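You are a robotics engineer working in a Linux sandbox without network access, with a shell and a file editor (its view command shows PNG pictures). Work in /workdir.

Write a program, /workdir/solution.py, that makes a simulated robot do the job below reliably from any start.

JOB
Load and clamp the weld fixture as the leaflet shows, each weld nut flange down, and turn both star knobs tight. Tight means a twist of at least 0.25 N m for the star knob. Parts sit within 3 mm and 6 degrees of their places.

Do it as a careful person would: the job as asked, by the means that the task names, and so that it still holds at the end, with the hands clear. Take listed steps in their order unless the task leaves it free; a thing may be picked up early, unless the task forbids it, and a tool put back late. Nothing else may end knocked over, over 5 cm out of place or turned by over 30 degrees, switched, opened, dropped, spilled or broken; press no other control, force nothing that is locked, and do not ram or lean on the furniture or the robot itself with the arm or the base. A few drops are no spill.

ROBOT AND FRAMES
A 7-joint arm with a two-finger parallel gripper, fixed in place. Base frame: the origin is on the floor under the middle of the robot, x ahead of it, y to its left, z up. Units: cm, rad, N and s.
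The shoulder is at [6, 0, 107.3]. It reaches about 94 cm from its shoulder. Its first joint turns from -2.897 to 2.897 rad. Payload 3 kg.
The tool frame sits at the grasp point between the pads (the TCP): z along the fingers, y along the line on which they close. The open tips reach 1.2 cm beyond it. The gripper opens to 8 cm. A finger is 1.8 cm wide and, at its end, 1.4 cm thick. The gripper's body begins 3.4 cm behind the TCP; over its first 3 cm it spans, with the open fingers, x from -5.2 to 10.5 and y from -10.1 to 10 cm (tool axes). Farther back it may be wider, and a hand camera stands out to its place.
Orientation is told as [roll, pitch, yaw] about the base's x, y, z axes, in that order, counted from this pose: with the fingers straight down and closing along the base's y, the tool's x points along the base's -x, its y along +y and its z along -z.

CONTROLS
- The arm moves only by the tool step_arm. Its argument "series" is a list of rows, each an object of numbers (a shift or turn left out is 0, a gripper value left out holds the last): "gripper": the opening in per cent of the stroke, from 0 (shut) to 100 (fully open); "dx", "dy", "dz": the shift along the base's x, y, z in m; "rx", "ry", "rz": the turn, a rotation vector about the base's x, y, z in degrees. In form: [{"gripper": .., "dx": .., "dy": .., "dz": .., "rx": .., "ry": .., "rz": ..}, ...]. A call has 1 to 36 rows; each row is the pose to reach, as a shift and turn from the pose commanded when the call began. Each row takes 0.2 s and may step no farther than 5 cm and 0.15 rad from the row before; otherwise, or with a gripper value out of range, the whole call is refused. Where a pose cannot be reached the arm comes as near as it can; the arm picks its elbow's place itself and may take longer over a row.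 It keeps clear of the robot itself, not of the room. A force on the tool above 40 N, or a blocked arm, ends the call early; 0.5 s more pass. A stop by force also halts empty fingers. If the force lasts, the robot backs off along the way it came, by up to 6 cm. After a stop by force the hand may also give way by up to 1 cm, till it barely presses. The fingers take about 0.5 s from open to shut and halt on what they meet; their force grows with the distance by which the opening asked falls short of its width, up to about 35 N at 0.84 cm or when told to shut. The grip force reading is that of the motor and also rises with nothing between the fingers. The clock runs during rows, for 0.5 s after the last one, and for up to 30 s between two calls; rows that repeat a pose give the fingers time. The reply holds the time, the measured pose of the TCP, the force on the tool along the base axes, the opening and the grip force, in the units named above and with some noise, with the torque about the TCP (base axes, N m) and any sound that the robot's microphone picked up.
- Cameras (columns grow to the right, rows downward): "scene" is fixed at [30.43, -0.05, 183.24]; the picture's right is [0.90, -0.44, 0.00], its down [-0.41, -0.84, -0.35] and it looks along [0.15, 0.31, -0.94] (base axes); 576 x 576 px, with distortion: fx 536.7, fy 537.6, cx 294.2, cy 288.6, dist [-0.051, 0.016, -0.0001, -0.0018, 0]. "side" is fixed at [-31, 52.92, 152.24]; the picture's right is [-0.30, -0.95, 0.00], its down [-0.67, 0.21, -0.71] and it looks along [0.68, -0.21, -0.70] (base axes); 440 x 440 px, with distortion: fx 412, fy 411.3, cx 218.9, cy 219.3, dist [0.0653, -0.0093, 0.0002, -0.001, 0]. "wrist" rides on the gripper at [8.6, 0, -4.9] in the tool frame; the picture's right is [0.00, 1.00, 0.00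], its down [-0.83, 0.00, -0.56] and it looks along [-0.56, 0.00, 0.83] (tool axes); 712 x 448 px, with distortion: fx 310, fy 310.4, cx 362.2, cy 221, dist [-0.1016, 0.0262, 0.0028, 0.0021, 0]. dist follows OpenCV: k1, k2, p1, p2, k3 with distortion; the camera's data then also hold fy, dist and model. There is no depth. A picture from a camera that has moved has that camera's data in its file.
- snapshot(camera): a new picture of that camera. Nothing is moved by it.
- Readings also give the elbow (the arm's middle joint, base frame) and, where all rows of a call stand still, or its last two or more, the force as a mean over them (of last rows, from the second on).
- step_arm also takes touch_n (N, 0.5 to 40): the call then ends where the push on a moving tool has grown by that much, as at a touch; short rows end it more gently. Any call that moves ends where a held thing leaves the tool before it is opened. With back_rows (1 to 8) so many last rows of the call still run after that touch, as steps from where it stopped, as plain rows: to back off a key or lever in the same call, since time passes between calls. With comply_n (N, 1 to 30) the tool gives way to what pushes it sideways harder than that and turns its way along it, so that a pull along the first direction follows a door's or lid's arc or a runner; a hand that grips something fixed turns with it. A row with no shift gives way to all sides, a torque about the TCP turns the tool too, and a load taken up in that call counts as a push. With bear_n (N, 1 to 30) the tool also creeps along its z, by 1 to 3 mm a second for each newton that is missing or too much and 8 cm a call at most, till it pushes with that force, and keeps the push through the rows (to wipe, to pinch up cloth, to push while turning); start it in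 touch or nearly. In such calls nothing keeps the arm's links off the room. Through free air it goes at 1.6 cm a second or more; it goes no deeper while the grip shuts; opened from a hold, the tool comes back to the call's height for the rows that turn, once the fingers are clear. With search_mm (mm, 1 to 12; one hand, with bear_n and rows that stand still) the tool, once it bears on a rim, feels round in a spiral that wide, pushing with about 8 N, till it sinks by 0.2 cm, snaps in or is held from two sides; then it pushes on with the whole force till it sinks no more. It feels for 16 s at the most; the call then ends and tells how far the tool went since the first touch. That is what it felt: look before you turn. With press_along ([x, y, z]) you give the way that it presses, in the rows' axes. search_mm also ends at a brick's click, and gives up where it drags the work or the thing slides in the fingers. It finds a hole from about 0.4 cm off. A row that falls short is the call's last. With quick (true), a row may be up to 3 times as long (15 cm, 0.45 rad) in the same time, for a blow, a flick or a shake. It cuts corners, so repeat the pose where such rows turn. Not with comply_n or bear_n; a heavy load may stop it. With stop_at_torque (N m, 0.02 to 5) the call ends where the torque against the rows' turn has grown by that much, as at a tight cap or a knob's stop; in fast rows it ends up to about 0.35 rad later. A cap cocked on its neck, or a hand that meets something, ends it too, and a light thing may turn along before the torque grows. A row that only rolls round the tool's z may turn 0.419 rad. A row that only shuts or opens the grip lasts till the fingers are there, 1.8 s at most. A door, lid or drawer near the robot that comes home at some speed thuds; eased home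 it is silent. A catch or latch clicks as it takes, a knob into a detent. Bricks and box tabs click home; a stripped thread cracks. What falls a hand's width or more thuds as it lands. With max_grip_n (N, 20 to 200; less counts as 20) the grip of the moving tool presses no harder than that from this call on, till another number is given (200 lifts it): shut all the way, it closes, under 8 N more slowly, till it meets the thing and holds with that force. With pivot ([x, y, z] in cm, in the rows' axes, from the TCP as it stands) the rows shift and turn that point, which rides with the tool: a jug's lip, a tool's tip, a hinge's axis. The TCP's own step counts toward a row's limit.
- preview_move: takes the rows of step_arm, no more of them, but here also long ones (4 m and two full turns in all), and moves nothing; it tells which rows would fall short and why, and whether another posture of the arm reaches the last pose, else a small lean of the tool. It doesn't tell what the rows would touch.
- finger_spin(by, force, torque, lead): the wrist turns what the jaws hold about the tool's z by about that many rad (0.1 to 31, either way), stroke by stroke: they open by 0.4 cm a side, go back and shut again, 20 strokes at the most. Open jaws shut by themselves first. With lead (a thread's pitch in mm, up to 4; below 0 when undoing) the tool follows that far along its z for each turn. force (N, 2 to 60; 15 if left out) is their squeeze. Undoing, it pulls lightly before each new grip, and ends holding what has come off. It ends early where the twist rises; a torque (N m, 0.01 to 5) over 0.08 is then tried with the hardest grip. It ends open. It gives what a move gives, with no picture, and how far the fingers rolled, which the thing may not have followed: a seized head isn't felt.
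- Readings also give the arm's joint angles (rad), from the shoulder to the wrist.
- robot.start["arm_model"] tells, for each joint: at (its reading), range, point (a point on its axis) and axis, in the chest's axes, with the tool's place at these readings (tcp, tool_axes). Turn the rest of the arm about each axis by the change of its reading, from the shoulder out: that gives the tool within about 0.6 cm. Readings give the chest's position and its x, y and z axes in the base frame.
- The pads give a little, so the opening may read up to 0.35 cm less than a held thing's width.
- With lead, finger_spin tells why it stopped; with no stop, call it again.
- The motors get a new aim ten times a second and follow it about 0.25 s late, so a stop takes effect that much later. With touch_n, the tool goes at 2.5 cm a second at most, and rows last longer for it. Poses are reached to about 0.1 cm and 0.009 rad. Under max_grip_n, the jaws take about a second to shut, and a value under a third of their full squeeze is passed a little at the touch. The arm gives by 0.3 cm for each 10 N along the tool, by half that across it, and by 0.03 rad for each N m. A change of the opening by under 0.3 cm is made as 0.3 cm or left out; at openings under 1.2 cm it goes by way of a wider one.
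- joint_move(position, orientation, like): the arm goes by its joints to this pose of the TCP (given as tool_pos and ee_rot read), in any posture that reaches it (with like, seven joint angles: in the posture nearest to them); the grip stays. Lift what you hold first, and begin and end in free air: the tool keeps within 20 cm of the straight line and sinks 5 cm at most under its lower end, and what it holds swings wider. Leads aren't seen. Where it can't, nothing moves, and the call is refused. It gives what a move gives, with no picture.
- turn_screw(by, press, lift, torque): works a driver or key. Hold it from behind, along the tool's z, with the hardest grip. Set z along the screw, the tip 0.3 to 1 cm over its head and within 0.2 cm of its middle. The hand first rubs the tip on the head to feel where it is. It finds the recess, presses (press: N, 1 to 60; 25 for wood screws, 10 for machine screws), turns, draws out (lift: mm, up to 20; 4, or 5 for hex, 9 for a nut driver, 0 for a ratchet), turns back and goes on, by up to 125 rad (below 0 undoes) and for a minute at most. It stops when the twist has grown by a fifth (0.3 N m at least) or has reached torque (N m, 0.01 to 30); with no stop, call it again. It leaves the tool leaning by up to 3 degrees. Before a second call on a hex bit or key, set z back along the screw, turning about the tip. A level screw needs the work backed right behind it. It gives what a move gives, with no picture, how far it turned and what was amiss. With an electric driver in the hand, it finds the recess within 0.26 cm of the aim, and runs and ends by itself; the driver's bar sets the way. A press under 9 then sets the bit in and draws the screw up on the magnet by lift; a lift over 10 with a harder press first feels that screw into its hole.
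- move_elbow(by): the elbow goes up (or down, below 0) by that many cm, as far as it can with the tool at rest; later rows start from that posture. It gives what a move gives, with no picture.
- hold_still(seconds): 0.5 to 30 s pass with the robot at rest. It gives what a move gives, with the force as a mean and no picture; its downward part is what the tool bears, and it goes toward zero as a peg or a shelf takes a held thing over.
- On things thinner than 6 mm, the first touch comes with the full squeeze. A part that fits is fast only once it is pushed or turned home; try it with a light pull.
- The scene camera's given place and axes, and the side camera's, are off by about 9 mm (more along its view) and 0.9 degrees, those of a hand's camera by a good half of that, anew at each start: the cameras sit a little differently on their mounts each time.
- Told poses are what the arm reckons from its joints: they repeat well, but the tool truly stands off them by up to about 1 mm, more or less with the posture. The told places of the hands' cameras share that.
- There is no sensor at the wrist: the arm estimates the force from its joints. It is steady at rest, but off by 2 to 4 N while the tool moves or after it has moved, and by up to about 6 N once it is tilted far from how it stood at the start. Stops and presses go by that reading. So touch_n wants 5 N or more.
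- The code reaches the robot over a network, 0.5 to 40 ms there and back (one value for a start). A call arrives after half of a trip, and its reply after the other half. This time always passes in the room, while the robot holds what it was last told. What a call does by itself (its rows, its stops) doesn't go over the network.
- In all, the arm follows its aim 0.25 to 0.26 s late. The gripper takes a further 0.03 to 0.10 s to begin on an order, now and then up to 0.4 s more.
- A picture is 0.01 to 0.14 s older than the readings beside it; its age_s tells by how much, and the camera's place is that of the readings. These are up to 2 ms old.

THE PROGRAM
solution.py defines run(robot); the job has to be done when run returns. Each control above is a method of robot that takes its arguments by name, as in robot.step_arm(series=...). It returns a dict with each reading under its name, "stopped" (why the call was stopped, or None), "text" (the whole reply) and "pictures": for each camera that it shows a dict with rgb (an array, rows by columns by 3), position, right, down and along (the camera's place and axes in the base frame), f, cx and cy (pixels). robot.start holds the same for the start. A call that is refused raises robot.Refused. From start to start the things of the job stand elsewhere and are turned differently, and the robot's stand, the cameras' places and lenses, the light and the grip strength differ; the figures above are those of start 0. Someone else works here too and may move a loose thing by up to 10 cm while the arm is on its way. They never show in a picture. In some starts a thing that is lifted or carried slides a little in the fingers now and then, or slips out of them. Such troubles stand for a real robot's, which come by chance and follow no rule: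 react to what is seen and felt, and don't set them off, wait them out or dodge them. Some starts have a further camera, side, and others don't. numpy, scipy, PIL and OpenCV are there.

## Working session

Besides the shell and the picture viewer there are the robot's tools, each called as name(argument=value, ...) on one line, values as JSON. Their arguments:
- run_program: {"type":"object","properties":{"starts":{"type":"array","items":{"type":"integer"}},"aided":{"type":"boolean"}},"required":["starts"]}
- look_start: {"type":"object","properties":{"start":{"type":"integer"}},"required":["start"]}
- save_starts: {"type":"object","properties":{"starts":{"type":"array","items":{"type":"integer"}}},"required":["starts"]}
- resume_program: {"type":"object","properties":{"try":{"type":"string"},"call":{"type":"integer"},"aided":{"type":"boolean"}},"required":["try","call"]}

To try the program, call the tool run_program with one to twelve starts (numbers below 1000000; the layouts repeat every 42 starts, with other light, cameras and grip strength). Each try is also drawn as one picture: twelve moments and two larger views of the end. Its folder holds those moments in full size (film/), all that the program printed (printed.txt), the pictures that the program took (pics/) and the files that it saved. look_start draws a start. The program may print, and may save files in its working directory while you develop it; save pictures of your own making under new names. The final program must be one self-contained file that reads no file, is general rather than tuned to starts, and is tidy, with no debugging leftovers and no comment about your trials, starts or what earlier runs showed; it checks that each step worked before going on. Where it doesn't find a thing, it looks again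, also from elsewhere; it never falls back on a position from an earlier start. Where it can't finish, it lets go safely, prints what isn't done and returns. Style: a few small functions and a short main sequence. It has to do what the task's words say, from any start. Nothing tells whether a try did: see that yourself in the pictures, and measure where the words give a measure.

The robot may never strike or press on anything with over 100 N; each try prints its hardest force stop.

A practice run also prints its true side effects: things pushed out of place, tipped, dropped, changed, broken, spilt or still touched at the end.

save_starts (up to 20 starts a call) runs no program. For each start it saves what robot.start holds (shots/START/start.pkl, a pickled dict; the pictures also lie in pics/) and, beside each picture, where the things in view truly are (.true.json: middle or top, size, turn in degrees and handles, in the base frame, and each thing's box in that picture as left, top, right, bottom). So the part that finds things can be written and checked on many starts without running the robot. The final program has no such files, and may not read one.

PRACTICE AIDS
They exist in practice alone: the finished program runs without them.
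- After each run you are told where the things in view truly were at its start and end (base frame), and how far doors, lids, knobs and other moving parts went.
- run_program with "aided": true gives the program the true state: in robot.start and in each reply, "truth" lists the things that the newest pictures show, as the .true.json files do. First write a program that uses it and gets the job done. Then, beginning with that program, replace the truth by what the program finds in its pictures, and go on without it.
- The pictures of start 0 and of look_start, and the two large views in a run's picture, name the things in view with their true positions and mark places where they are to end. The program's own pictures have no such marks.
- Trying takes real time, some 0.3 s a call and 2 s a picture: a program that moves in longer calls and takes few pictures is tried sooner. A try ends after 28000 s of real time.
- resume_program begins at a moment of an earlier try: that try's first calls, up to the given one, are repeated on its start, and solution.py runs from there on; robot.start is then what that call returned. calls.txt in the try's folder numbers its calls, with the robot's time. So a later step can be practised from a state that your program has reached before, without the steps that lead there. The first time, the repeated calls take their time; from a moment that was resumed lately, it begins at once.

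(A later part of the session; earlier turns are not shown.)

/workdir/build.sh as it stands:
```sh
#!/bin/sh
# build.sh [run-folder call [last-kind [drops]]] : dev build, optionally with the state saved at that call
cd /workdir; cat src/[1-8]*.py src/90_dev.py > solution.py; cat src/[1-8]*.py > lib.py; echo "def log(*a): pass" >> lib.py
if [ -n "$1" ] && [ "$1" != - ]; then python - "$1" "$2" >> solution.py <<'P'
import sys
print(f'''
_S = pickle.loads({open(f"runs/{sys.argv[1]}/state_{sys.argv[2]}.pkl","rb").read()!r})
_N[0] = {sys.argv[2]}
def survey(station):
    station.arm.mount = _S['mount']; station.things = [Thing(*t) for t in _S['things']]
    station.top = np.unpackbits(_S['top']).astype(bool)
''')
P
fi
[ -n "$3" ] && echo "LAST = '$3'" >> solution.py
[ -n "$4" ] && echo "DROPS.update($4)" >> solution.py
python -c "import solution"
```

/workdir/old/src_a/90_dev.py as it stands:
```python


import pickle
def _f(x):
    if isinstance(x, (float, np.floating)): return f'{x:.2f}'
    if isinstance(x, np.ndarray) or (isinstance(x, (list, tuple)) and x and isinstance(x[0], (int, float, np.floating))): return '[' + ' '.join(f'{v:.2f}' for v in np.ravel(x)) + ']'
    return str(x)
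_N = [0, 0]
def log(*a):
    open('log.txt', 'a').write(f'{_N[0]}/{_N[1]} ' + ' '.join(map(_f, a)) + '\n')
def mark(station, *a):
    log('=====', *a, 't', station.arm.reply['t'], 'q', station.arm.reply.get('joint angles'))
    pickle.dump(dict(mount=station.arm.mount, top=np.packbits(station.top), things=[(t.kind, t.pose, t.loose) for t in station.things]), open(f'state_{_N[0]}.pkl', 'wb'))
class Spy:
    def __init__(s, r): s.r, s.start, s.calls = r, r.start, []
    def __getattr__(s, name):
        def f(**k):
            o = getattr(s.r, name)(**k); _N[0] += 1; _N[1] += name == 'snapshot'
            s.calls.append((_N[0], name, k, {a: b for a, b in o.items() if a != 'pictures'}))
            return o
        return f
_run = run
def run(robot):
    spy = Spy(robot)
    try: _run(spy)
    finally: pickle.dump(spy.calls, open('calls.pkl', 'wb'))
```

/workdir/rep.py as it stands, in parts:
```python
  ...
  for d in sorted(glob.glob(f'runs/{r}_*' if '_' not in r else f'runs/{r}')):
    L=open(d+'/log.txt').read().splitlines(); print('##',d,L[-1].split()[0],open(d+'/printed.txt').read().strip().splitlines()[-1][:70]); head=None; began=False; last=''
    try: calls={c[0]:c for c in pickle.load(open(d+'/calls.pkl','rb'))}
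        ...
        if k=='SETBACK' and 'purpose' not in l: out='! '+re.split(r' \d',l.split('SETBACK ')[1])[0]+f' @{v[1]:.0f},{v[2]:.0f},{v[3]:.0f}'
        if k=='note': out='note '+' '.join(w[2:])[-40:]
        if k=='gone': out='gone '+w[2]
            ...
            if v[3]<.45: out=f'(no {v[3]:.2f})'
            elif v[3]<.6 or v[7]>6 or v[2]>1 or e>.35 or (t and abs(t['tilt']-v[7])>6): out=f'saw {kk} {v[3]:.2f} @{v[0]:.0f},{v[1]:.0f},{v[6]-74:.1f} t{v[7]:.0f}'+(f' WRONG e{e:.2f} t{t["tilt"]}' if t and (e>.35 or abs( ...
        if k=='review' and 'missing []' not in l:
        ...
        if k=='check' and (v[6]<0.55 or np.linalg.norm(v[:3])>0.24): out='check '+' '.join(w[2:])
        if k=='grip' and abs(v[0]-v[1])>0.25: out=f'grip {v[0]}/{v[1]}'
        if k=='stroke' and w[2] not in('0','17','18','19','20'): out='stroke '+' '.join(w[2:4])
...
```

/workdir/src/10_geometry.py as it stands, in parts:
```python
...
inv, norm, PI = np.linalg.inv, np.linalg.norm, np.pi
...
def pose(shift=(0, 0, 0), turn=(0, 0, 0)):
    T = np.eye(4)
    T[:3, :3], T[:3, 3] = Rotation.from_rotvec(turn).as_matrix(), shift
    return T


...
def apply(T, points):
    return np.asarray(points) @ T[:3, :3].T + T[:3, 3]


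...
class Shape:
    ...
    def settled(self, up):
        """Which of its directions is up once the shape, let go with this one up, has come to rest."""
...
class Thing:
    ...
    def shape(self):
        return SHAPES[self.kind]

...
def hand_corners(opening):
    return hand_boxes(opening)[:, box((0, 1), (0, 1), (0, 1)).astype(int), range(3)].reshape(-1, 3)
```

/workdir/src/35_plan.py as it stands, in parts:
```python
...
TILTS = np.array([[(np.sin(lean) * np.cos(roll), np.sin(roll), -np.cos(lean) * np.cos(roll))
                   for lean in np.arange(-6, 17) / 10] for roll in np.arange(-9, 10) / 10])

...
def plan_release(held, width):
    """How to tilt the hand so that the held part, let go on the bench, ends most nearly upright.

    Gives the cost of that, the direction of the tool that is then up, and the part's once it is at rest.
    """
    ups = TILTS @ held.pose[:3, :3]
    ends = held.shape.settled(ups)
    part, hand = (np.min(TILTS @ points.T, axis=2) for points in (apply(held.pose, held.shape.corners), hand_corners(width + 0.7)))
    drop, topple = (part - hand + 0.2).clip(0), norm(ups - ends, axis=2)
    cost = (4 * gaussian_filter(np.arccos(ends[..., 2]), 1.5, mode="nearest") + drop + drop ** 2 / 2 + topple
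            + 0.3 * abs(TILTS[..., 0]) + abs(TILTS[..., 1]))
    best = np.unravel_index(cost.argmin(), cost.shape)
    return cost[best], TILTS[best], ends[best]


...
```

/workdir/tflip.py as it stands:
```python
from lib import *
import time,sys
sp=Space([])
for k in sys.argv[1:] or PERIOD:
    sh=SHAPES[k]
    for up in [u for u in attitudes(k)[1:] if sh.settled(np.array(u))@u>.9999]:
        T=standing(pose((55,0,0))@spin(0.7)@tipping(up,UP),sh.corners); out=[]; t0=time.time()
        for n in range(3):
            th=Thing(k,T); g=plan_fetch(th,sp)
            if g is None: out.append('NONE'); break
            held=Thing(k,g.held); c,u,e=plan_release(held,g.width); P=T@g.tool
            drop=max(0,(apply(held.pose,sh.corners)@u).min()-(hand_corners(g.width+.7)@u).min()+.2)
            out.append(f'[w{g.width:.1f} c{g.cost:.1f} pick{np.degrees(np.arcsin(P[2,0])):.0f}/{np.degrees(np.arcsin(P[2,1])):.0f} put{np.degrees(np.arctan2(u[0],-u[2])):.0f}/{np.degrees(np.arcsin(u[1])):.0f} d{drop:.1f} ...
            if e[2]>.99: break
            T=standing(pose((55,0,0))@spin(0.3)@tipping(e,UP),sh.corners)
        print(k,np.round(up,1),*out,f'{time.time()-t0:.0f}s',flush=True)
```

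resume_program(try="020_start16", call=392, aided=true)

```text
start 16: the program ran to its end; ended at 951 s after 49 calls; force stops 0; side effects: none; picture: runs/021_start16/film.png
truly, at the start (base frame, cm): backing block middle [2.2, 53.6, 76.0], turned -75.0 degrees; hinge pillar middle [19.6, 41.6, 74.9], turned -51.0 degrees; door stay bracket middle [55.5, 20.9, 75.9], turned 107.0 degrees; pilot pin middle [40.0, 57.0, 76.5], turned -73.0 degrees; hinge doubler middle [8.5, 64.2, 74.7], turned 63.0 degrees; angle cleat middle [52.3, 4.3, 75.2], turned -123.0 degrees; clamp strap middle [61.6, 34.6, 74.6], turned -130.0 degrees; pilot pin middle [27.0, 74.4, 76.5], turned 94.0 degrees; hinge doubler middle [-6.8, 61.3, 74.7], turned -158.0 degrees; angle cleat middle [64.0, 14.4, 75.2], turned 123.0 degrees; clamp strap middle [45.8, 11.0, 74.6], turned -137.0 degrees; weld nut middle [20.5, 71.7, 74.5], turned 108.0 degrees; weld nut middle [10.5, 74.4, 74.5], turned -29.0 degrees; weld nut middle [20.0, 56.5, 74.5], turned -161.0 degrees; weld nut middle [31.3, 70.8, 74.5], turned 78.0 degrees; star knob middle [70.8, 25.1, 75.0], turned 167.0 degrees
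truly, at the end (base frame, cm): backing block middle [40.0, 39.9, 77.4], turned 135.0 degrees; hinge pillar middle [39.9, 40.0, 77.2], turned -45.0 degrees; door stay bracket middle [39.9, 40.0, 79.0], turned -45.0 degrees; pilot pin middle [47.3, 32.7, 78.3], turned -159.0 degrees; hinge doubler middle [35.8, 44.1, 77.8], turned -45.0 degrees; angle cleat middle [33.1, 41.3, 77.7], turned -45.0 degrees; clamp strap middle [33.1, 51.2, 78.8], turned -45.0 degrees; pilot pin middle [32.7, 47.3, 78.3], turned 76.0 degrees; hinge doubler middle [44.0, 35.8, 77.8], turned 135.0 degrees; angle cleat middle [41.3, 33.1, 77.7], turned -45.0 degrees; clamp strap middle [51.2, 33.0, 78.8], turned -44.0 degrees; weld nut middle [36.9, 43.0, 79.0], turned 75.0 degrees; weld nut middle [43.0, 37.0, 79.0], turned -45.0 degrees; weld nut middle [45.1, 34.8, 79.0], turned -45.0 degrees; weld nut middle [34.8, 45.2, 79.0], turned 75.0 degrees; star knob middle [70.8, 25.1, 75.0], turned 167.0 degrees
Stopped, because end of test. Not done: knob, knob.
```

```bash
cd /workdir; grep -E "fetch|set down|seed|margin|SETB|note" runs/021_start16/log.txt | cut -c1-150 | head -30
```

```text
392/0 fetch strap [19.16 -11.44 1.00] -0.01 0.51 [0.54 -0.01 -0.84]
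399/1 set down [28.80 -7.20 4.25] [-0.24 0.56 -0.79] 3.50 [-0.03 -0.01 0.03] 
408/4 margin strap 0.07
408/4 seed brass [30.56 -9.60 0.60] strap 0.95 [54.83 11.62 74.55] 179.67
408/4 fetch strap [30.04 -10.62 1.13] -1.00 1.18 [-0.42 0.00 -0.91]
416/5 set down [-41.60 -7.20 6.59] [1.00 0.00 -0.07] 2.20 [0.08 -0.02 0.02] 
427/8 margin strap 0.08
427/8 seed brass [-41.60 -7.11 0.60] strap 0.95 [5.39 64.35 74.58] 0.08
```

```bash
cd /workdir; python - <<'P'
p='src/35_plan.py'; s=open(p).read()
a=s.index('    ups = TILTS @ held.pose'); b=s.index('    best = np.unravel_index')
s=s[:a]+'''    ups = TILTS @ held.pose[:3, :3]
    ends = held.shape.settled(ups)
    tilt, topple = np.arccos(ends[..., 2]), np.cross(ups, ends) @ held.pose[:3, :3].T
    part, hand = (np.min(TILTS @ points.T, axis=2)
                  for points in (apply(held.pose, held.shape.corners), hand_corners(width + 0.7)))
    drop, lean, roll = (part - hand + 0.2).clip(0), abs(TILTS[..., 0]), abs(TILTS[..., 1])
    cost = (4 * np.maximum(tilt, gaussian_filter(tilt, 1.5, mode="nearest")) + drop + drop ** 2 / 2
            + norm(ups - ends, axis=2) + 0.3 * lean + roll * (1 + 8 * abs(topple[..., 1])))
'''+s[b:]
open(p,'w').write(s)
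P
./build.sh 020_start16 392 strap;  python tflip.py pin strap
```

```text
pin [ 1.   0.2 -0.2] [w1.1 c0.9 pick-25/1 put74/0 d0.2 t2 ->0] 4s
pin [ 0. -0. -1.] [w2.0 c0.1 pick-8/-0 put52/0 d0.0 t20 ->100] [w1.1 c1.0 pick-20/0 put74/0 d0.4 t5 ->0] 12s
strap [1. 0. 0.] [w1.2 c0.6 pick42/-0 put-17/-34 d0.0 t53 ->0] 6s
strap [-0. -0. -1.] [w2.0 c1.2 pick-25/-0 put86/0 d0.0 t65 ->0] 5s
strap [-0. -1. -0.] [w2.0 c0.4 pick-27/0 put52/0 d0.0 t11 ->0] 8s
strap [-1. -0. -0.] [w1.2 c0.6 pick48/0 put-17/34 d0.0 t53 ->0] 6s
```

```bash
cd /workdir; python - <<'P'
p='src/35_plan.py'; s=open(p).read()
s=s.replace("    tilt, topple = np.arccos(ends[..., 2]), np.cross(ups, ends) @ held.pose[:3, :3].T\n","")
s=s.replace('''    drop, lean, roll = (part - hand + 0.2).clip(0), abs(TILTS[..., 0]), abs(TILTS[..., 1])
''','''    tilt, drop = np.arccos(ends[..., 2]), (part - hand + 0.2).clip(0)
''').replace("0.3 * lean + roll * (1 + 8 * abs(topple[..., 1])))","abs(TILTS) @ (0.3, 1, 0))")
s=s.replace("for roll in np.arange(-9, 10) / 10","for roll in np.arange(-3, 4) / 10")
open(p,'w').write(s)
P
./build.sh 020_start16 392 strap;  python tflip.py strap
```

```text
strap [1. 0. 0.] [w1.2 c0.3 pick-13/0 put69/17 d0.0 t68 ->0] 5s
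strap [-0. -0. -1.] [w2.0 c1.2 pick-25/-0 put86/0 d0.0 t65 ->0] 5s
strap [-0. -1. -0.] [w2.0 c0.4 pick-27/0 put52/0 d0.0 t11 ->0] 8s
strap [-1. -0. -0.] [w1.2 c0.3 pick-20/-0 put63/-17 d0.0 t68 ->0] 5s
```

resume_program(try="020_start16", call=392, aided=true)

```text
start 16: the program ran to its end; ended at 877 s after 29 calls; force stops 0; side effects: none; picture: runs/022_start16/film.png
truly, at the start (base frame, cm): backing block middle [2.2, 53.6, 76.0], turned -75.0 degrees; hinge pillar middle [19.6, 41.6, 74.9], turned -51.0 degrees; door stay bracket middle [55.5, 20.9, 75.9], turned 107.0 degrees; pilot pin middle [40.0, 57.0, 76.5], turned -73.0 degrees; hinge doubler middle [8.5, 64.2, 74.7], turned 63.0 degrees; angle cleat middle [52.3, 4.3, 75.2], turned -123.0 degrees; clamp strap middle [61.6, 34.6, 74.6], turned -130.0 degrees; pilot pin middle [27.0, 74.4, 76.5], turned 94.0 degrees; hinge doubler middle [-6.8, 61.3, 74.7], turned -158.0 degrees; angle cleat middle [64.0, 14.4, 75.2], turned 123.0 degrees; clamp strap middle [45.8, 11.0, 74.6], turned -137.0 degrees; weld nut middle [20.5, 71.7, 74.5], turned 108.0 degrees; weld nut middle [10.5, 74.4, 74.5], turned -29.0 degrees; weld nut middle [20.0, 56.5, 74.5], turned -161.0 degrees; weld nut middle [31.3, 70.8, 74.5], turned 78.0 degrees; star knob middle [70.8, 25.1, 75.0], turned 167.0 degrees
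truly, at the end (base frame, cm): backing block middle [40.0, 39.9, 77.4], turned 135.0 degrees; hinge pillar middle [39.9, 40.0, 77.2], turned -45.0 degrees; door stay bracket middle [39.9, 40.0, 79.0], turned -45.0 degrees; pilot pin middle [47.3, 32.7, 78.3], turned -159.0 degrees; hinge doubler middle [35.8, 44.1, 77.8], turned -45.0 degrees; angle cleat middle [33.1, 41.3, 77.7], turned -45.0 degrees; clamp strap middle [33.1, 51.2, 78.8], turned -45.0 degrees; pilot pin middle [32.7, 47.3, 78.3], turned 76.0 degrees; hinge doubler middle [44.0, 35.8, 77.8], turned 135.0 degrees; angle cleat middle [41.3, 33.1, 77.7], turned -45.0 degrees; clamp strap middle [51.1, 33.1, 78.8], turned -45.0 degrees; weld nut middle [36.9, 43.0, 79.0], turned 75.0 degrees; weld nut middle [43.0, 37.0, 79.0], turned -45.0 degrees; weld nut middle [45.1, 34.8, 79.0], turned -45.0 degrees; weld nut middle [34.8, 45.2, 79.0], turned 75.0 degrees; star knob middle [70.8, 25.1, 75.0], turned 167.0 degrees
Stopped, because end of test. Not done: knob, knob.
```

```bash
cd /workdir; grep -E "fetch|set down|seed|margin|SETB|note" runs/022_start16/log.txt | cut -c1-150 | head -30
```

```text
392/0 fetch strap [19.16 -11.44 1.00] -0.01 0.35 [-0.33 -0.01 -0.94]
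401/1 set down [27.20 -12.00 4.72] [0.85 0.30 -0.43] -0.77 [-0.02 0.04 -0.02] 
409/4 margin strap 0.10
409/4 seed brass [28.42 -14.54 0.60] strap 0.91 [49.81 9.65 74.62] 0.02
```

```bash
cd /workdir; ./build.sh - 0 knob "{k:[((0.6,1),0.1)] for k in PERIOD}"
```

```text
(no output)
```

run_program(starts=[18,19,20,21], aided=true)

```text
start 18: the program ran to its end; ended at 679 s after 263 calls; force stops 0; side effects: none; picture: runs/023_start18/film.png
truly, at the start (base frame, cm): backing block middle [0.9, 59.2, 76.0], turned 136.0 degrees; hinge pillar middle [24.3, 29.7, 74.9], turned 130.0 degrees; door stay bracket middle [48.6, 27.3, 75.9], turned -143.0 degrees; pilot pin middle [6.2, 51.1, 76.5], turned -25.0 degrees; hinge doubler middle [28.2, 82.6, 74.7], turned 148.0 degrees; angle cleat middle [52.8, 32.7, 75.2], turned 155.0 degrees; clamp strap middle [58.4, 6.5, 74.6], turned -135.0 degrees; pilot pin middle [14.6, 65.1, 76.5], turned -79.0 degrees; hinge doubler middle [15.0, 52.2, 74.7], turned 154.0 degrees; angle cleat middle [56.3, -1.8, 75.2], turned -124.0 degrees; clamp strap middle [71.0, 20.1, 74.6], turned -168.0 degrees; weld nut middle [42.8, 53.4, 74.5], turned 170.0 degrees; weld nut middle [0.9, 48.0, 74.5], turned 74.0 degrees; weld nut middle [2.3, 75.4, 74.5], turned 175.0 degrees; weld nut middle [20.1, 58.8, 74.5], turned -129.0 degrees; star knob middle [63.6, 31.5, 75.0], turned -54.0 degrees
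truly, at the end (base frame, cm): backing block middle [36.4, 43.6, 77.4], turned 135.0 degrees; hinge pillar middle [36.4, 43.6, 77.2], turned 135.0 degrees; door stay bracket middle [48.6, 27.3, 75.9], turned -143.0 degrees; pilot pin middle [29.1, 50.8, 78.3], turned -57.0 degrees; hinge doubler middle [28.2, 82.6, 74.7], turned 148.0 degrees; angle cleat middle [52.8, 32.7, 75.2], turned 155.0 degrees; clamp strap middle [58.4, 6.5, 74.6], turned -135.0 degrees; pilot pin middle [43.7, 36.3, 78.3], turned 107.0 degrees; hinge doubler middle [17.2, 50.6, 74.7], turned 101.0 degrees; angle cleat middle [56.3, -1.8, 75.2], turned -124.0 degrees; clamp strap middle [71.0, 20.1, 74.6], turned -168.0 degrees; weld nut middle [42.8, 53.4, 74.5], turned 170.0 degrees; weld nut middle [0.9, 48.0, 74.5], turned 74.0 degrees; weld nut middle [2.3, 75.4, 74.5], turned 175.0 degrees; weld nut middle [17.4, 61.5, 74.5], turned -150.0 degrees; star knob middle [63.6, 31.5, 75.0], turned -54.0 degrees
pin: dropped on purpose
block: dropped on purpose
pillar: dropped on purpose
doubler: dropped on purpose
doubler: the arm was stopped on its way
doubler: the arm was stopped on its way
doubler: the arm was stopped on its way
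doubler: the arm was stopped on its way
doubler: the arm was stopped on its way
doubler: the arm was stopped on its way
doubler: the arm was stopped on its way
doubler: the arm was stopped on its way
doubler: the arm was stopped on its way
doubler: the arm was stopped on its way
doubler: the arm was stopped on its way
doubler: the arm was stopped on its way
doubler: the arm was stopped on its way
doubler: the arm was stopped on its way
doubler: the arm was stopped on its way
Stopped, because a doubler could not be loaded. Not done: doubler, doubler, nut, nut, nut, nut, bracket, cleat, cleat, strap, strap, knob, knob.

start 19: the program ran to its end; ended at 428 s after 149 calls; force stops 0; side effects: none; picture: runs/023_start19/film.png
truly, at the start (base frame, cm): backing block middle [11.4, 53.4, 76.0], turned 49.0 degrees; hinge pillar middle [30.6, 27.9, 74.9], turned -46.0 degrees; door stay bracket middle [57.2, -4.6, 75.9], turned 153.0 degrees; pilot pin middle [4.9, 44.8, 76.5], turned 29.0 degrees; hinge doubler middle [11.5, 42.5, 74.7], turned 52.0 degrees; angle cleat middle [61.6, 10.7, 75.2], turned -114.0 degrees; clamp strap middle [64.4, 32.0, 74.6], turned -110.0 degrees; pilot pin middle [23.8, 47.9, 76.5], turned 78.0 degrees; hinge doubler middle [-8.0, 65.0, 74.7], turned -179.0 degrees; angle cleat middle [73.3, 16.4, 75.2], turned 58.0 degrees; clamp strap middle [49.2, 3.1, 74.6], turned -30.0 degrees; weld nut middle [14.9, 72.7, 74.5], turned -62.0 degrees; weld nut middle [25.8, 71.6, 74.5], turned 60.0 degrees; weld nut middle [41.0, 55.2, 74.5], turned 111.0 degrees; weld nut middle [1.7, 53.3, 74.5], turned -111.0 degrees; star knob middle [54.4, 23.1, 75.0], turned 79.0 degrees
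truly, at the end (base frame, cm): backing block middle [13.9, 57.0, 76.0], turned 57.0 degrees; hinge pillar middle [30.6, 27.8, 74.9], turned -46.0 degrees; door stay bracket middle [57.2, -4.6, 75.9], turned 153.0 degrees; pilot pin middle [32.7, 47.2, 78.3], turned -17.0 degrees; hinge doubler middle [11.5, 42.5, 74.7], turned 52.0 degrees; angle cleat middle [61.6, 10.7, 75.2], turned -114.0 degrees; clamp strap middle [64.4, 32.0, 74.6], turned -110.0 degrees; pilot pin middle [47.2, 32.6, 78.3], turned 114.0 degrees; hinge doubler middle [-8.0, 65.0, 74.7], turned -179.0 degrees; angle cleat middle [73.3, 16.4, 75.2], turned 58.0 degrees; clamp strap middle [49.2, 3.1, 74.6], turned -30.0 degrees; weld nut middle [14.9, 72.7, 74.5], turned -62.0 degrees; weld nut middle [25.8, 71.6, 74.5], turned 60.0 degrees; weld nut middle [41.0, 55.2, 74.5], turned 111.0 degrees; weld nut middle [1.7, 53.3, 74.5], turned -111.0 degrees; star knob middle [54.4, 23.1, 75.0], turned 79.0 degrees
pin: dropped on purpose
block: dropped on purpose
block: the arm was stopped on its way
block: the arm was stopped on its way
block: the arm was stopped on its way
block: the arm was stopped on its way
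block: the arm was stopped on its way
block: the arm was stopped on its way
block: the arm was stopped on its way
block: the arm was stopped on its way
block: the arm was stopped on its way
block: the arm was stopped on its way
block: the arm was stopped on its way
block: the arm was stopped on its way
block: the arm was stopped on its way
block: the arm was stopped on its way
block: the arm was stopped on its way
Stopped, because a block could not be loaded. Not done: block, pillar, doubler, doubler, nut, nut, nut, nut, bracket, cleat, cleat, strap, strap, knob, knob.

start 20: the program ran to its end; ended at 609 s after 170 calls; force stops 0; side effects: none; picture: runs/023_start20/film.png
truly, at the start (base frame, cm): backing block middle [26.1, 65.2, 76.0], turned 53.0 degrees; hinge pillar middle [34.1, 43.5, 74.9], turned -43.0 degrees; door stay bracket middle [70.0, 28.3, 75.9], turned 178.0 degrees; pilot pin middle [21.1, 42.5, 76.5], turned 94.0 degrees; hinge doubler middle [34.8, 76.7, 74.7], turned -138.0 degrees; angle cleat middle [57.2, 31.3, 75.2], turned -31.0 degrees; clamp strap middle [61.0, 52.4, 74.6], turned 48.0 degrees; pilot pin middle [14.8, 79.6, 76.5], turned -138.0 degrees; hinge doubler middle [2.6, 63.1, 74.7], turned -46.0 degrees; angle cleat middle [68.0, 1.9, 75.2], turned 125.0 degrees; clamp strap middle [55.5, 19.1, 74.6], turned 37.0 degrees; weld nut middle [16.0, 67.9, 74.5], turned 78.0 degrees; weld nut middle [22.5, 74.6, 74.5], turned 95.0 degrees; weld nut middle [26.7, 40.3, 74.5], turned 33.0 degrees; weld nut middle [24.1, 58.4, 74.5], turned 26.0 degrees; star knob middle [39.1, 26.5, 75.0], turned -57.0 degrees
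truly, at the end (base frame, cm): backing block middle [26.1, 65.2, 76.0], turned 53.0 degrees; hinge pillar middle [34.1, 43.5, 74.9], turned -43.0 degrees; door stay bracket middle [70.0, 28.3, 75.9], turned 178.0 degrees; pilot pin middle [34.2, 47.8, 75.0], turned 43.0 degrees; hinge doubler middle [34.8, 76.7, 74.7], turned -138.0 degrees; angle cleat middle [57.2, 31.3, 75.2], turned -31.0 degrees; clamp strap middle [61.0, 52.4, 74.6], turned 48.0 degrees; pilot pin middle [39.7, 54.4, 78.3], turned -152.0 degrees; hinge doubler middle [2.6, 63.1, 74.7], turned -46.0 degrees; angle cleat middle [68.0, 1.9, 75.2], turned 125.0 degrees; clamp strap middle [55.5, 19.1, 74.6], turned 37.0 degrees; weld nut middle [16.0, 67.9, 74.5], turned 78.0 degrees; weld nut middle [22.5, 74.6, 74.5], turned 95.0 degrees; weld nut middle [26.7, 40.3, 74.5], turned 33.0 degrees; weld nut middle [24.1, 58.4, 74.5], turned 26.0 degrees; star knob middle [39.1, 26.5, 75.0], turned -57.0 degrees
pin: dropped on purpose
pin: the pin didn't come up
pin: the pin is out of the hand's reach
pin: the pin is out of the hand's reach
pin: the pin is out of the hand's reach
pin: the pin is out of the hand's reach
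pin: the pin is out of the hand's reach
pin: the pin is out of the hand's reach
pin: the pin is out of the hand's reach
pin: the pin is out of the hand's reach
pin: the pin is out of the hand's reach
pin: the pin is out of the hand's reach
pin: the pin is out of the hand's reach
pin: the pin is out of the hand's reach
pin: the pin is out of the hand's reach
pin: the pin is out of the hand's reach
pin: the pin is out of the hand's reach
pin: the pin is out of the hand's reach
Stopped, because a pin could not be loaded. Not done: pin, block, pillar, doubler, doubler, nut, nut, nut, nut, bracket, cleat, cleat, strap, strap, knob, knob.

start 21: the program ran to its end; ended at 1261 s after 374 calls; force stops 0; side effects: none; picture: runs/023_start21/film.png
truly, at the start (base frame, cm): backing block middle [23.3, 66.6, 76.0], turned 42.0 degrees; hinge pillar middle [46.8, 24.8, 74.9], turned 112.0 degrees; door stay bracket middle [78.2, 31.0, 75.9], turned 169.0 degrees; pilot pin middle [37.4, 67.2, 77.1], turned 122.0 degrees; hinge doubler middle [9.4, 59.2, 74.7], turned 171.0 degrees; angle cleat middle [79.0, 20.8, 75.2], turned 171.0 degrees; clamp strap middle [68.0, 2.0, 74.6], turned -62.0 degrees; pilot pin middle [30.1, 56.1, 76.5], turned -170.0 degrees; hinge doubler middle [37.4, 76.8, 74.7], turned 41.0 degrees; angle cleat middle [58.6, 54.1, 75.2], turned -172.0 degrees; clamp strap middle [67.6, 30.4, 74.6], turned -109.0 degrees; weld nut middle [29.9, 68.9, 74.5], turned -159.0 degrees; weld nut middle [33.9, 39.7, 74.5], turned 45.0 degrees; weld nut middle [31.8, 35.7, 74.5], turned -2.0 degrees; weld nut middle [38.9, 42.5, 74.5], turned -53.0 degrees; star knob middle [66.2, 10.8, 75.0], turned 28.0 degrees
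truly, at the end (base frame, cm): backing block middle [50.5, 43.5, 77.4], turned 135.0 degrees; hinge pillar middle [50.6, 43.5, 77.2], turned 135.0 degrees; door stay bracket middle [78.2, 31.0, 75.9], turned 169.0 degrees; pilot pin middle [43.3, 50.7, 78.3], turned 108.0 degrees; hinge doubler middle [46.4, 47.6, 77.8], turned 135.0 degrees; angle cleat middle [79.0, 20.8, 75.2], turned 171.0 degrees; clamp strap middle [68.0, 2.0, 74.6], turned -62.0 degrees; pilot pin middle [57.8, 36.2, 78.3], turned -8.0 degrees; hinge doubler middle [54.6, 39.4, 77.8], turned -45.0 degrees; angle cleat middle [58.6, 54.1, 75.2], turned -172.0 degrees; clamp strap middle [67.6, 30.4, 74.6], turned -109.0 degrees; weld nut middle [29.9, 68.9, 74.5], turned -159.0 degrees; weld nut middle [40.2, 48.2, 75.9], turned 65.0 degrees; weld nut middle [31.8, 35.7, 74.5], turned -2.0 degrees; weld nut middle [38.9, 42.5, 74.5], turned -53.0 degrees; star knob middle [66.2, 10.8, 75.0], turned 28.0 degrees
pin: dropped on purpose
block: dropped on purpose
pillar: dropped on purpose
doubler: dropped on purpose
nut: dropped on purpose
nut: the nut is out of the hand's reach
nut: the nut is out of the hand's reach
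nut: the nut is out of the hand's reach
nut: the nut is out of the hand's reach
nut: the nut is out of the hand's reach
nut: the nut is out of the hand's reach
nut: the nut is out of the hand's reach
nut: the nut is out of the hand's reach
nut: the nut is out of the hand's reach
nut: the nut is out of the hand's reach
nut: the nut is out of the hand's reach
nut: the nut is out of the hand's reach
nut: the nut is out of the hand's reach
nut: the nut is out of the hand's reach
nut: the nut is out of the hand's reach
Stopped, because a nut could not be loaded. Not done: nut, nut, nut, nut, bracket, cleat, cleat, strap, strap, knob, knob.
```

```bash
cd /workdir; sed -i "s/out='note '+' '.join(w\[2:\])\[-40:\]/out=f'DROP @{v[0]:.0f},{v[1]:.0f}' if 'purpose' in l else ' '.join(w[2:])/; s/if k=='grip' and abs(v\[0\]-v\[1\])>0.25: out=f'grip {v\[0\]}\/{v\[1\]}'/if k=='grip' and len(v)>2 and abs(v[0]-v[1])>0.25: out=f'grip {v[0]}\/{v[1]}'\n        if k=='margin' and began: margin=v[0]/; s/t{v\[7\]:.0f}'+/t{v[7]:.0f} m{margin}'+/; s/began=False; last=''/began=False; last=''; margin=0/" rep.py; python rep.py 023 | cut -c1-900
```

```text
## runs/023_start18 258/61 Stopped, because a doubler could not be loaded. Not done: doubler, dou

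 24/10 pin: [11]DROP @-15,-0; [14]gone nut; [14]saw pin 0.45 @-22,-2,1.1 t97 m0.17;
 52/17 pin: [17]fetch up-0.1 c0.7; [18]refit 0.3 s0.44; [21]saw pin 0.52 @-46,-10,0.8 t100 m0.28; [21]fetch up-0.2 c1.2; [25]saw pin 0.46 @-47,-10,1.1 t99 m0.26; [25]fetch up-0.2 c0.6;
 115/32 block: [33]DROP @-14,-6; [36](no 0.21); [36](no 0.19); [36]MISSING ['block'] true[27.3, 48.3, 77.7] t80; [39](no 0.33); [39](no 0.32); [39](no 0.39); [39](no 0.37); [39](no 0.28); [39](no 0.31); [39]MISSING ['block']; [42]saw block 0.51 @-10,-4,3.7 t81 m0.25; [42]fetch up0.2 c0.8;
 168/49 pillar: [50]DROP @1,-7; [53](no 0.16); [53](no 0.29); [53](no 0.14); [53](no 0.12); [53](no 0.14); [53](no 0.08); [53]saw pillar 0.76 @1,-9,2.1 t14 m0.31;
 199/56 doubler: [57]DROP @-11,-3; [60]saw doubler 0.59 @-12,-11,0.6 t179 m0.27; [60]fetch up-1.0 c1.5; [61]! the arm was stopped on its way @-16,-11,10; [61]! the arm was stopped on its way @-17,-10,11;
## runs/023_start19 148/39 Stopped, because a block could not be loaded. Not done: block, pillar,
 [10] ['doubler'];
 24/10 pin: [11]DROP @-11,-0; [14](no 0.27); [14](no 0.44); [14](no 0.41); [14](no 0.39); [14](no 0.44); [14](no 0.27); [14](no 0.40); [14](no 0.18); [14](no 0.21); [14](no 0.22); [14](no 0.40); [14](no 0.36); [14](no 0.19); [14]MISSING ['pin', 'doubler'] true[36.1, 50.8, 76.5] t85; [17]saw pin 0.50 @-11,5,2.2 t101 m0.12 WRONG e1.08 t85; [17]saw doubler 0.48 @-2,-6,1.1 t152 m0.21 WRONG e25.65 t0; [17]fetch up-0.2 c1.3; [18]refit 0.2 s0.49; [18]grip 2.79/1.14; [21](no 0.14); [21](no 0.41); [21](no 0.14); [21](no 0.44); [21](no 0.15); [21](no 0.10); [21](no 0.14); [21](no 0.16); [21](no 0.15); [21](no 0.06); [21](no 0.07); [21](no 0.05); [21](no 0.09); [21]MISSING ['pin'] true[4.8, 65.0, 74.9] t100; [24](no 0.17); [24](no 0.31); [24](no 0.17); [24](no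 0.43); [24](no 0.16); [24](no 0.17); [24]saw pin 0.52 @-43,-7,0.8 t100 m0.26;
 80/27 pin: [27]fetch up-0.2 c0.6; [28]refit 0.5 s0.6; [31](no 0.18); [31](no 0.17); [31]saw pin 0.68 @-41,-7,2.5 t0 m0.4;
 107/34 block: [35]DROP @-7,-2; [38]gone doubler; [38]saw block 0.57 @-3,-11,2.1 t92 m0.33; [38](no 0.36); [38](no 0.30); [38](no 0.19); [38](no 0.17); [38](no 0.39); [38](no 0.27); [38](no 0.17); [38](no 0.20); [38]MISSING ['doubler']; [38]fetch up-0.0 c0.6; [39]! the arm was stopped on its way @-31,-9,19; [39]! the arm was stopped on its way @-30,-9,19; [39]! the arm was stopped on its way @-30,-10,19;
## runs/023_start20 169/66 Stopped, because a pin could not be loaded. Not done: pin, block, pill
 [10] ['cleat'];
 24/10 pin: [11]DROP @-13,-8; [14](no 0.42); [14]saw pin 0.64 @-13,-9,2.5 t0 m0.39; [14](no 0.38); [14](no 0.25); [14](no 0.36); [14](no 0.30); [14](no 0.19); [14](no 0.16); [14](no 0.13); [14](no 0.39); [14](no 0.23); [14]saw cleat 0.56 @2,4,1.2 t0 m0.49 WRONG e18.65 t0; [15]! the pin didn't come up @-13,-8,8; [18]saw pin 0.77 @-10,-9,0.9 t103 m0.38;
 64/21 pin: [21]! the pin is out of the hand's reach @-10,-0,10; [24]saw pin 0.68 @-10,-9,0.9 t103 m0.29; [24]! the pin is out of the hand's reach @-5,-8,17; [27](no 0.33); [27]saw pin 0.75 @-10,-9,0.9 t103 m0.34; [27]! the pin is out of the hand's reach @-5,-8,17; [30]saw pin 0.72 @-10,-9,0.8 t103 m0.33; [30]! the pin is out of the hand's reach @-5,-8,17; [33]saw pin 0.72 @-10,-9,0.9 t103 m0.32; [33]! the pin is out of the hand's reach @-5,-8,17; [36]saw pin 0.69 @-10,-9,0.8 t103 m0.3; [36]! the pin is out of the hand's reach @-5,-8,17; [39](no 0.31); [39]saw pin 0.73 @-11,-9,0.9 t103 m0.34; [39]! the pin is out of the hand's reach @-5,-8,17; [42]saw pin 0.68 @-10,-9,0.8 t103 m0.3; [42]! the pin is out of the hand's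 reach @-5,-8,17; [45]saw pin 0.74 @-10,-9,0.8 t103 m0.36; [45]! the pin is out of the hand's reach @-5,-8,17; [48]saw pin 0.72 @-10,-9,0.9 t103 m0.33; [48]! the pin is out o
## runs/023_start21 373/114 Stopped, because a nut could not be loaded. Not done: nut, nut, nut, n

 25/10 pin: [11]DROP @-13,-1; [14](no 0.24); [14]saw pin 0.47 @-13,-6,1.9 t104 m0.22 WRONG e0.45 t100; [14]fetch up-0.2 c1.1; [15]refit 0.4 s0.58; [15]grip 2.46/1.15; [18]saw pin 0.46 @-24,-13,0.8 t100 m0.23;
 67/21 pin: [21]fetch up-0.2 c0.6; [22]refit 0.0 s0.42;
 96/28 block: [29]DROP @-4,-0; [32]saw block 0.64 @1,-8,2.6 t124 m0.27; [32]fetch up-0.6 c0.9;
 139/39 pillar: [40]DROP @1,-2; [43](no 0.31); [43](no 0.11); [43](no 0.07); [43](no 0.28); [43](no 0.11); [43](no 0.07); [43](no 0.22); [43](no 0.27); [43]saw pillar 0.53 @2,-4,2.9 t16 m0.3; [43]fetch up1.0 c1.0;
 181/50 doubler: [51]DROP @-10,-3; [54]saw doubler 0.83 @-15,-11,0.7 t179 m0.46; [54]fetch up-1.0 c1.2; [60]inhand 0.31 slid [0.28, 0.02, 0.03, 0.07, 0.73];
 256/68 nut: [69]DROP @-9,-4; [72]saw nut 0.83 @-11,-4,1.9 t178 m0.23; [72]! the nut is out of the hand's reach @-4,-4,16; [75]saw nut 0.84 @-11,-4,1.9 t178 m0.2; [75]! the nut is out of the hand's reach @-6,-3,18; [78]saw nut 0.85 @-11,-4,1.9 t178 m0.21; [78]! the nut is out of the hand's reach @-6,-4,18; [81]saw nut 0.85 @-11,-4,1.9 t178 m0.2; [81]! the nut is out of the hand's reach @-6,-4,18; [84]saw nut 0.85 @-11,-4,1.9 t177 m0.2; [84]! the nut is out of the hand's reach @-6,-4,18; [87]saw nut 0.84 @-11,-4,1.8 t178 m0.2; [87]! the nut is out of the hand's reach @-6,-4,18; [90]saw nut 0.85 @-11,-4,1.9 t177 m0.19; [90]! the nut is out of the hand's reach @-6,-3,18; [93]saw nut 0.85 @-11,-4,1.9 t177 m0.21; [93]! the nut is out of the hand's reach @-6,-4,18; [96]saw nut 0.86 @-11,-4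,1.9 t177 m0.22; [96]! the nut is out of the hand's reach @-6,-4,18; [99]saw nut 0.84 @-11,-4,1.9 t177 m0.
```

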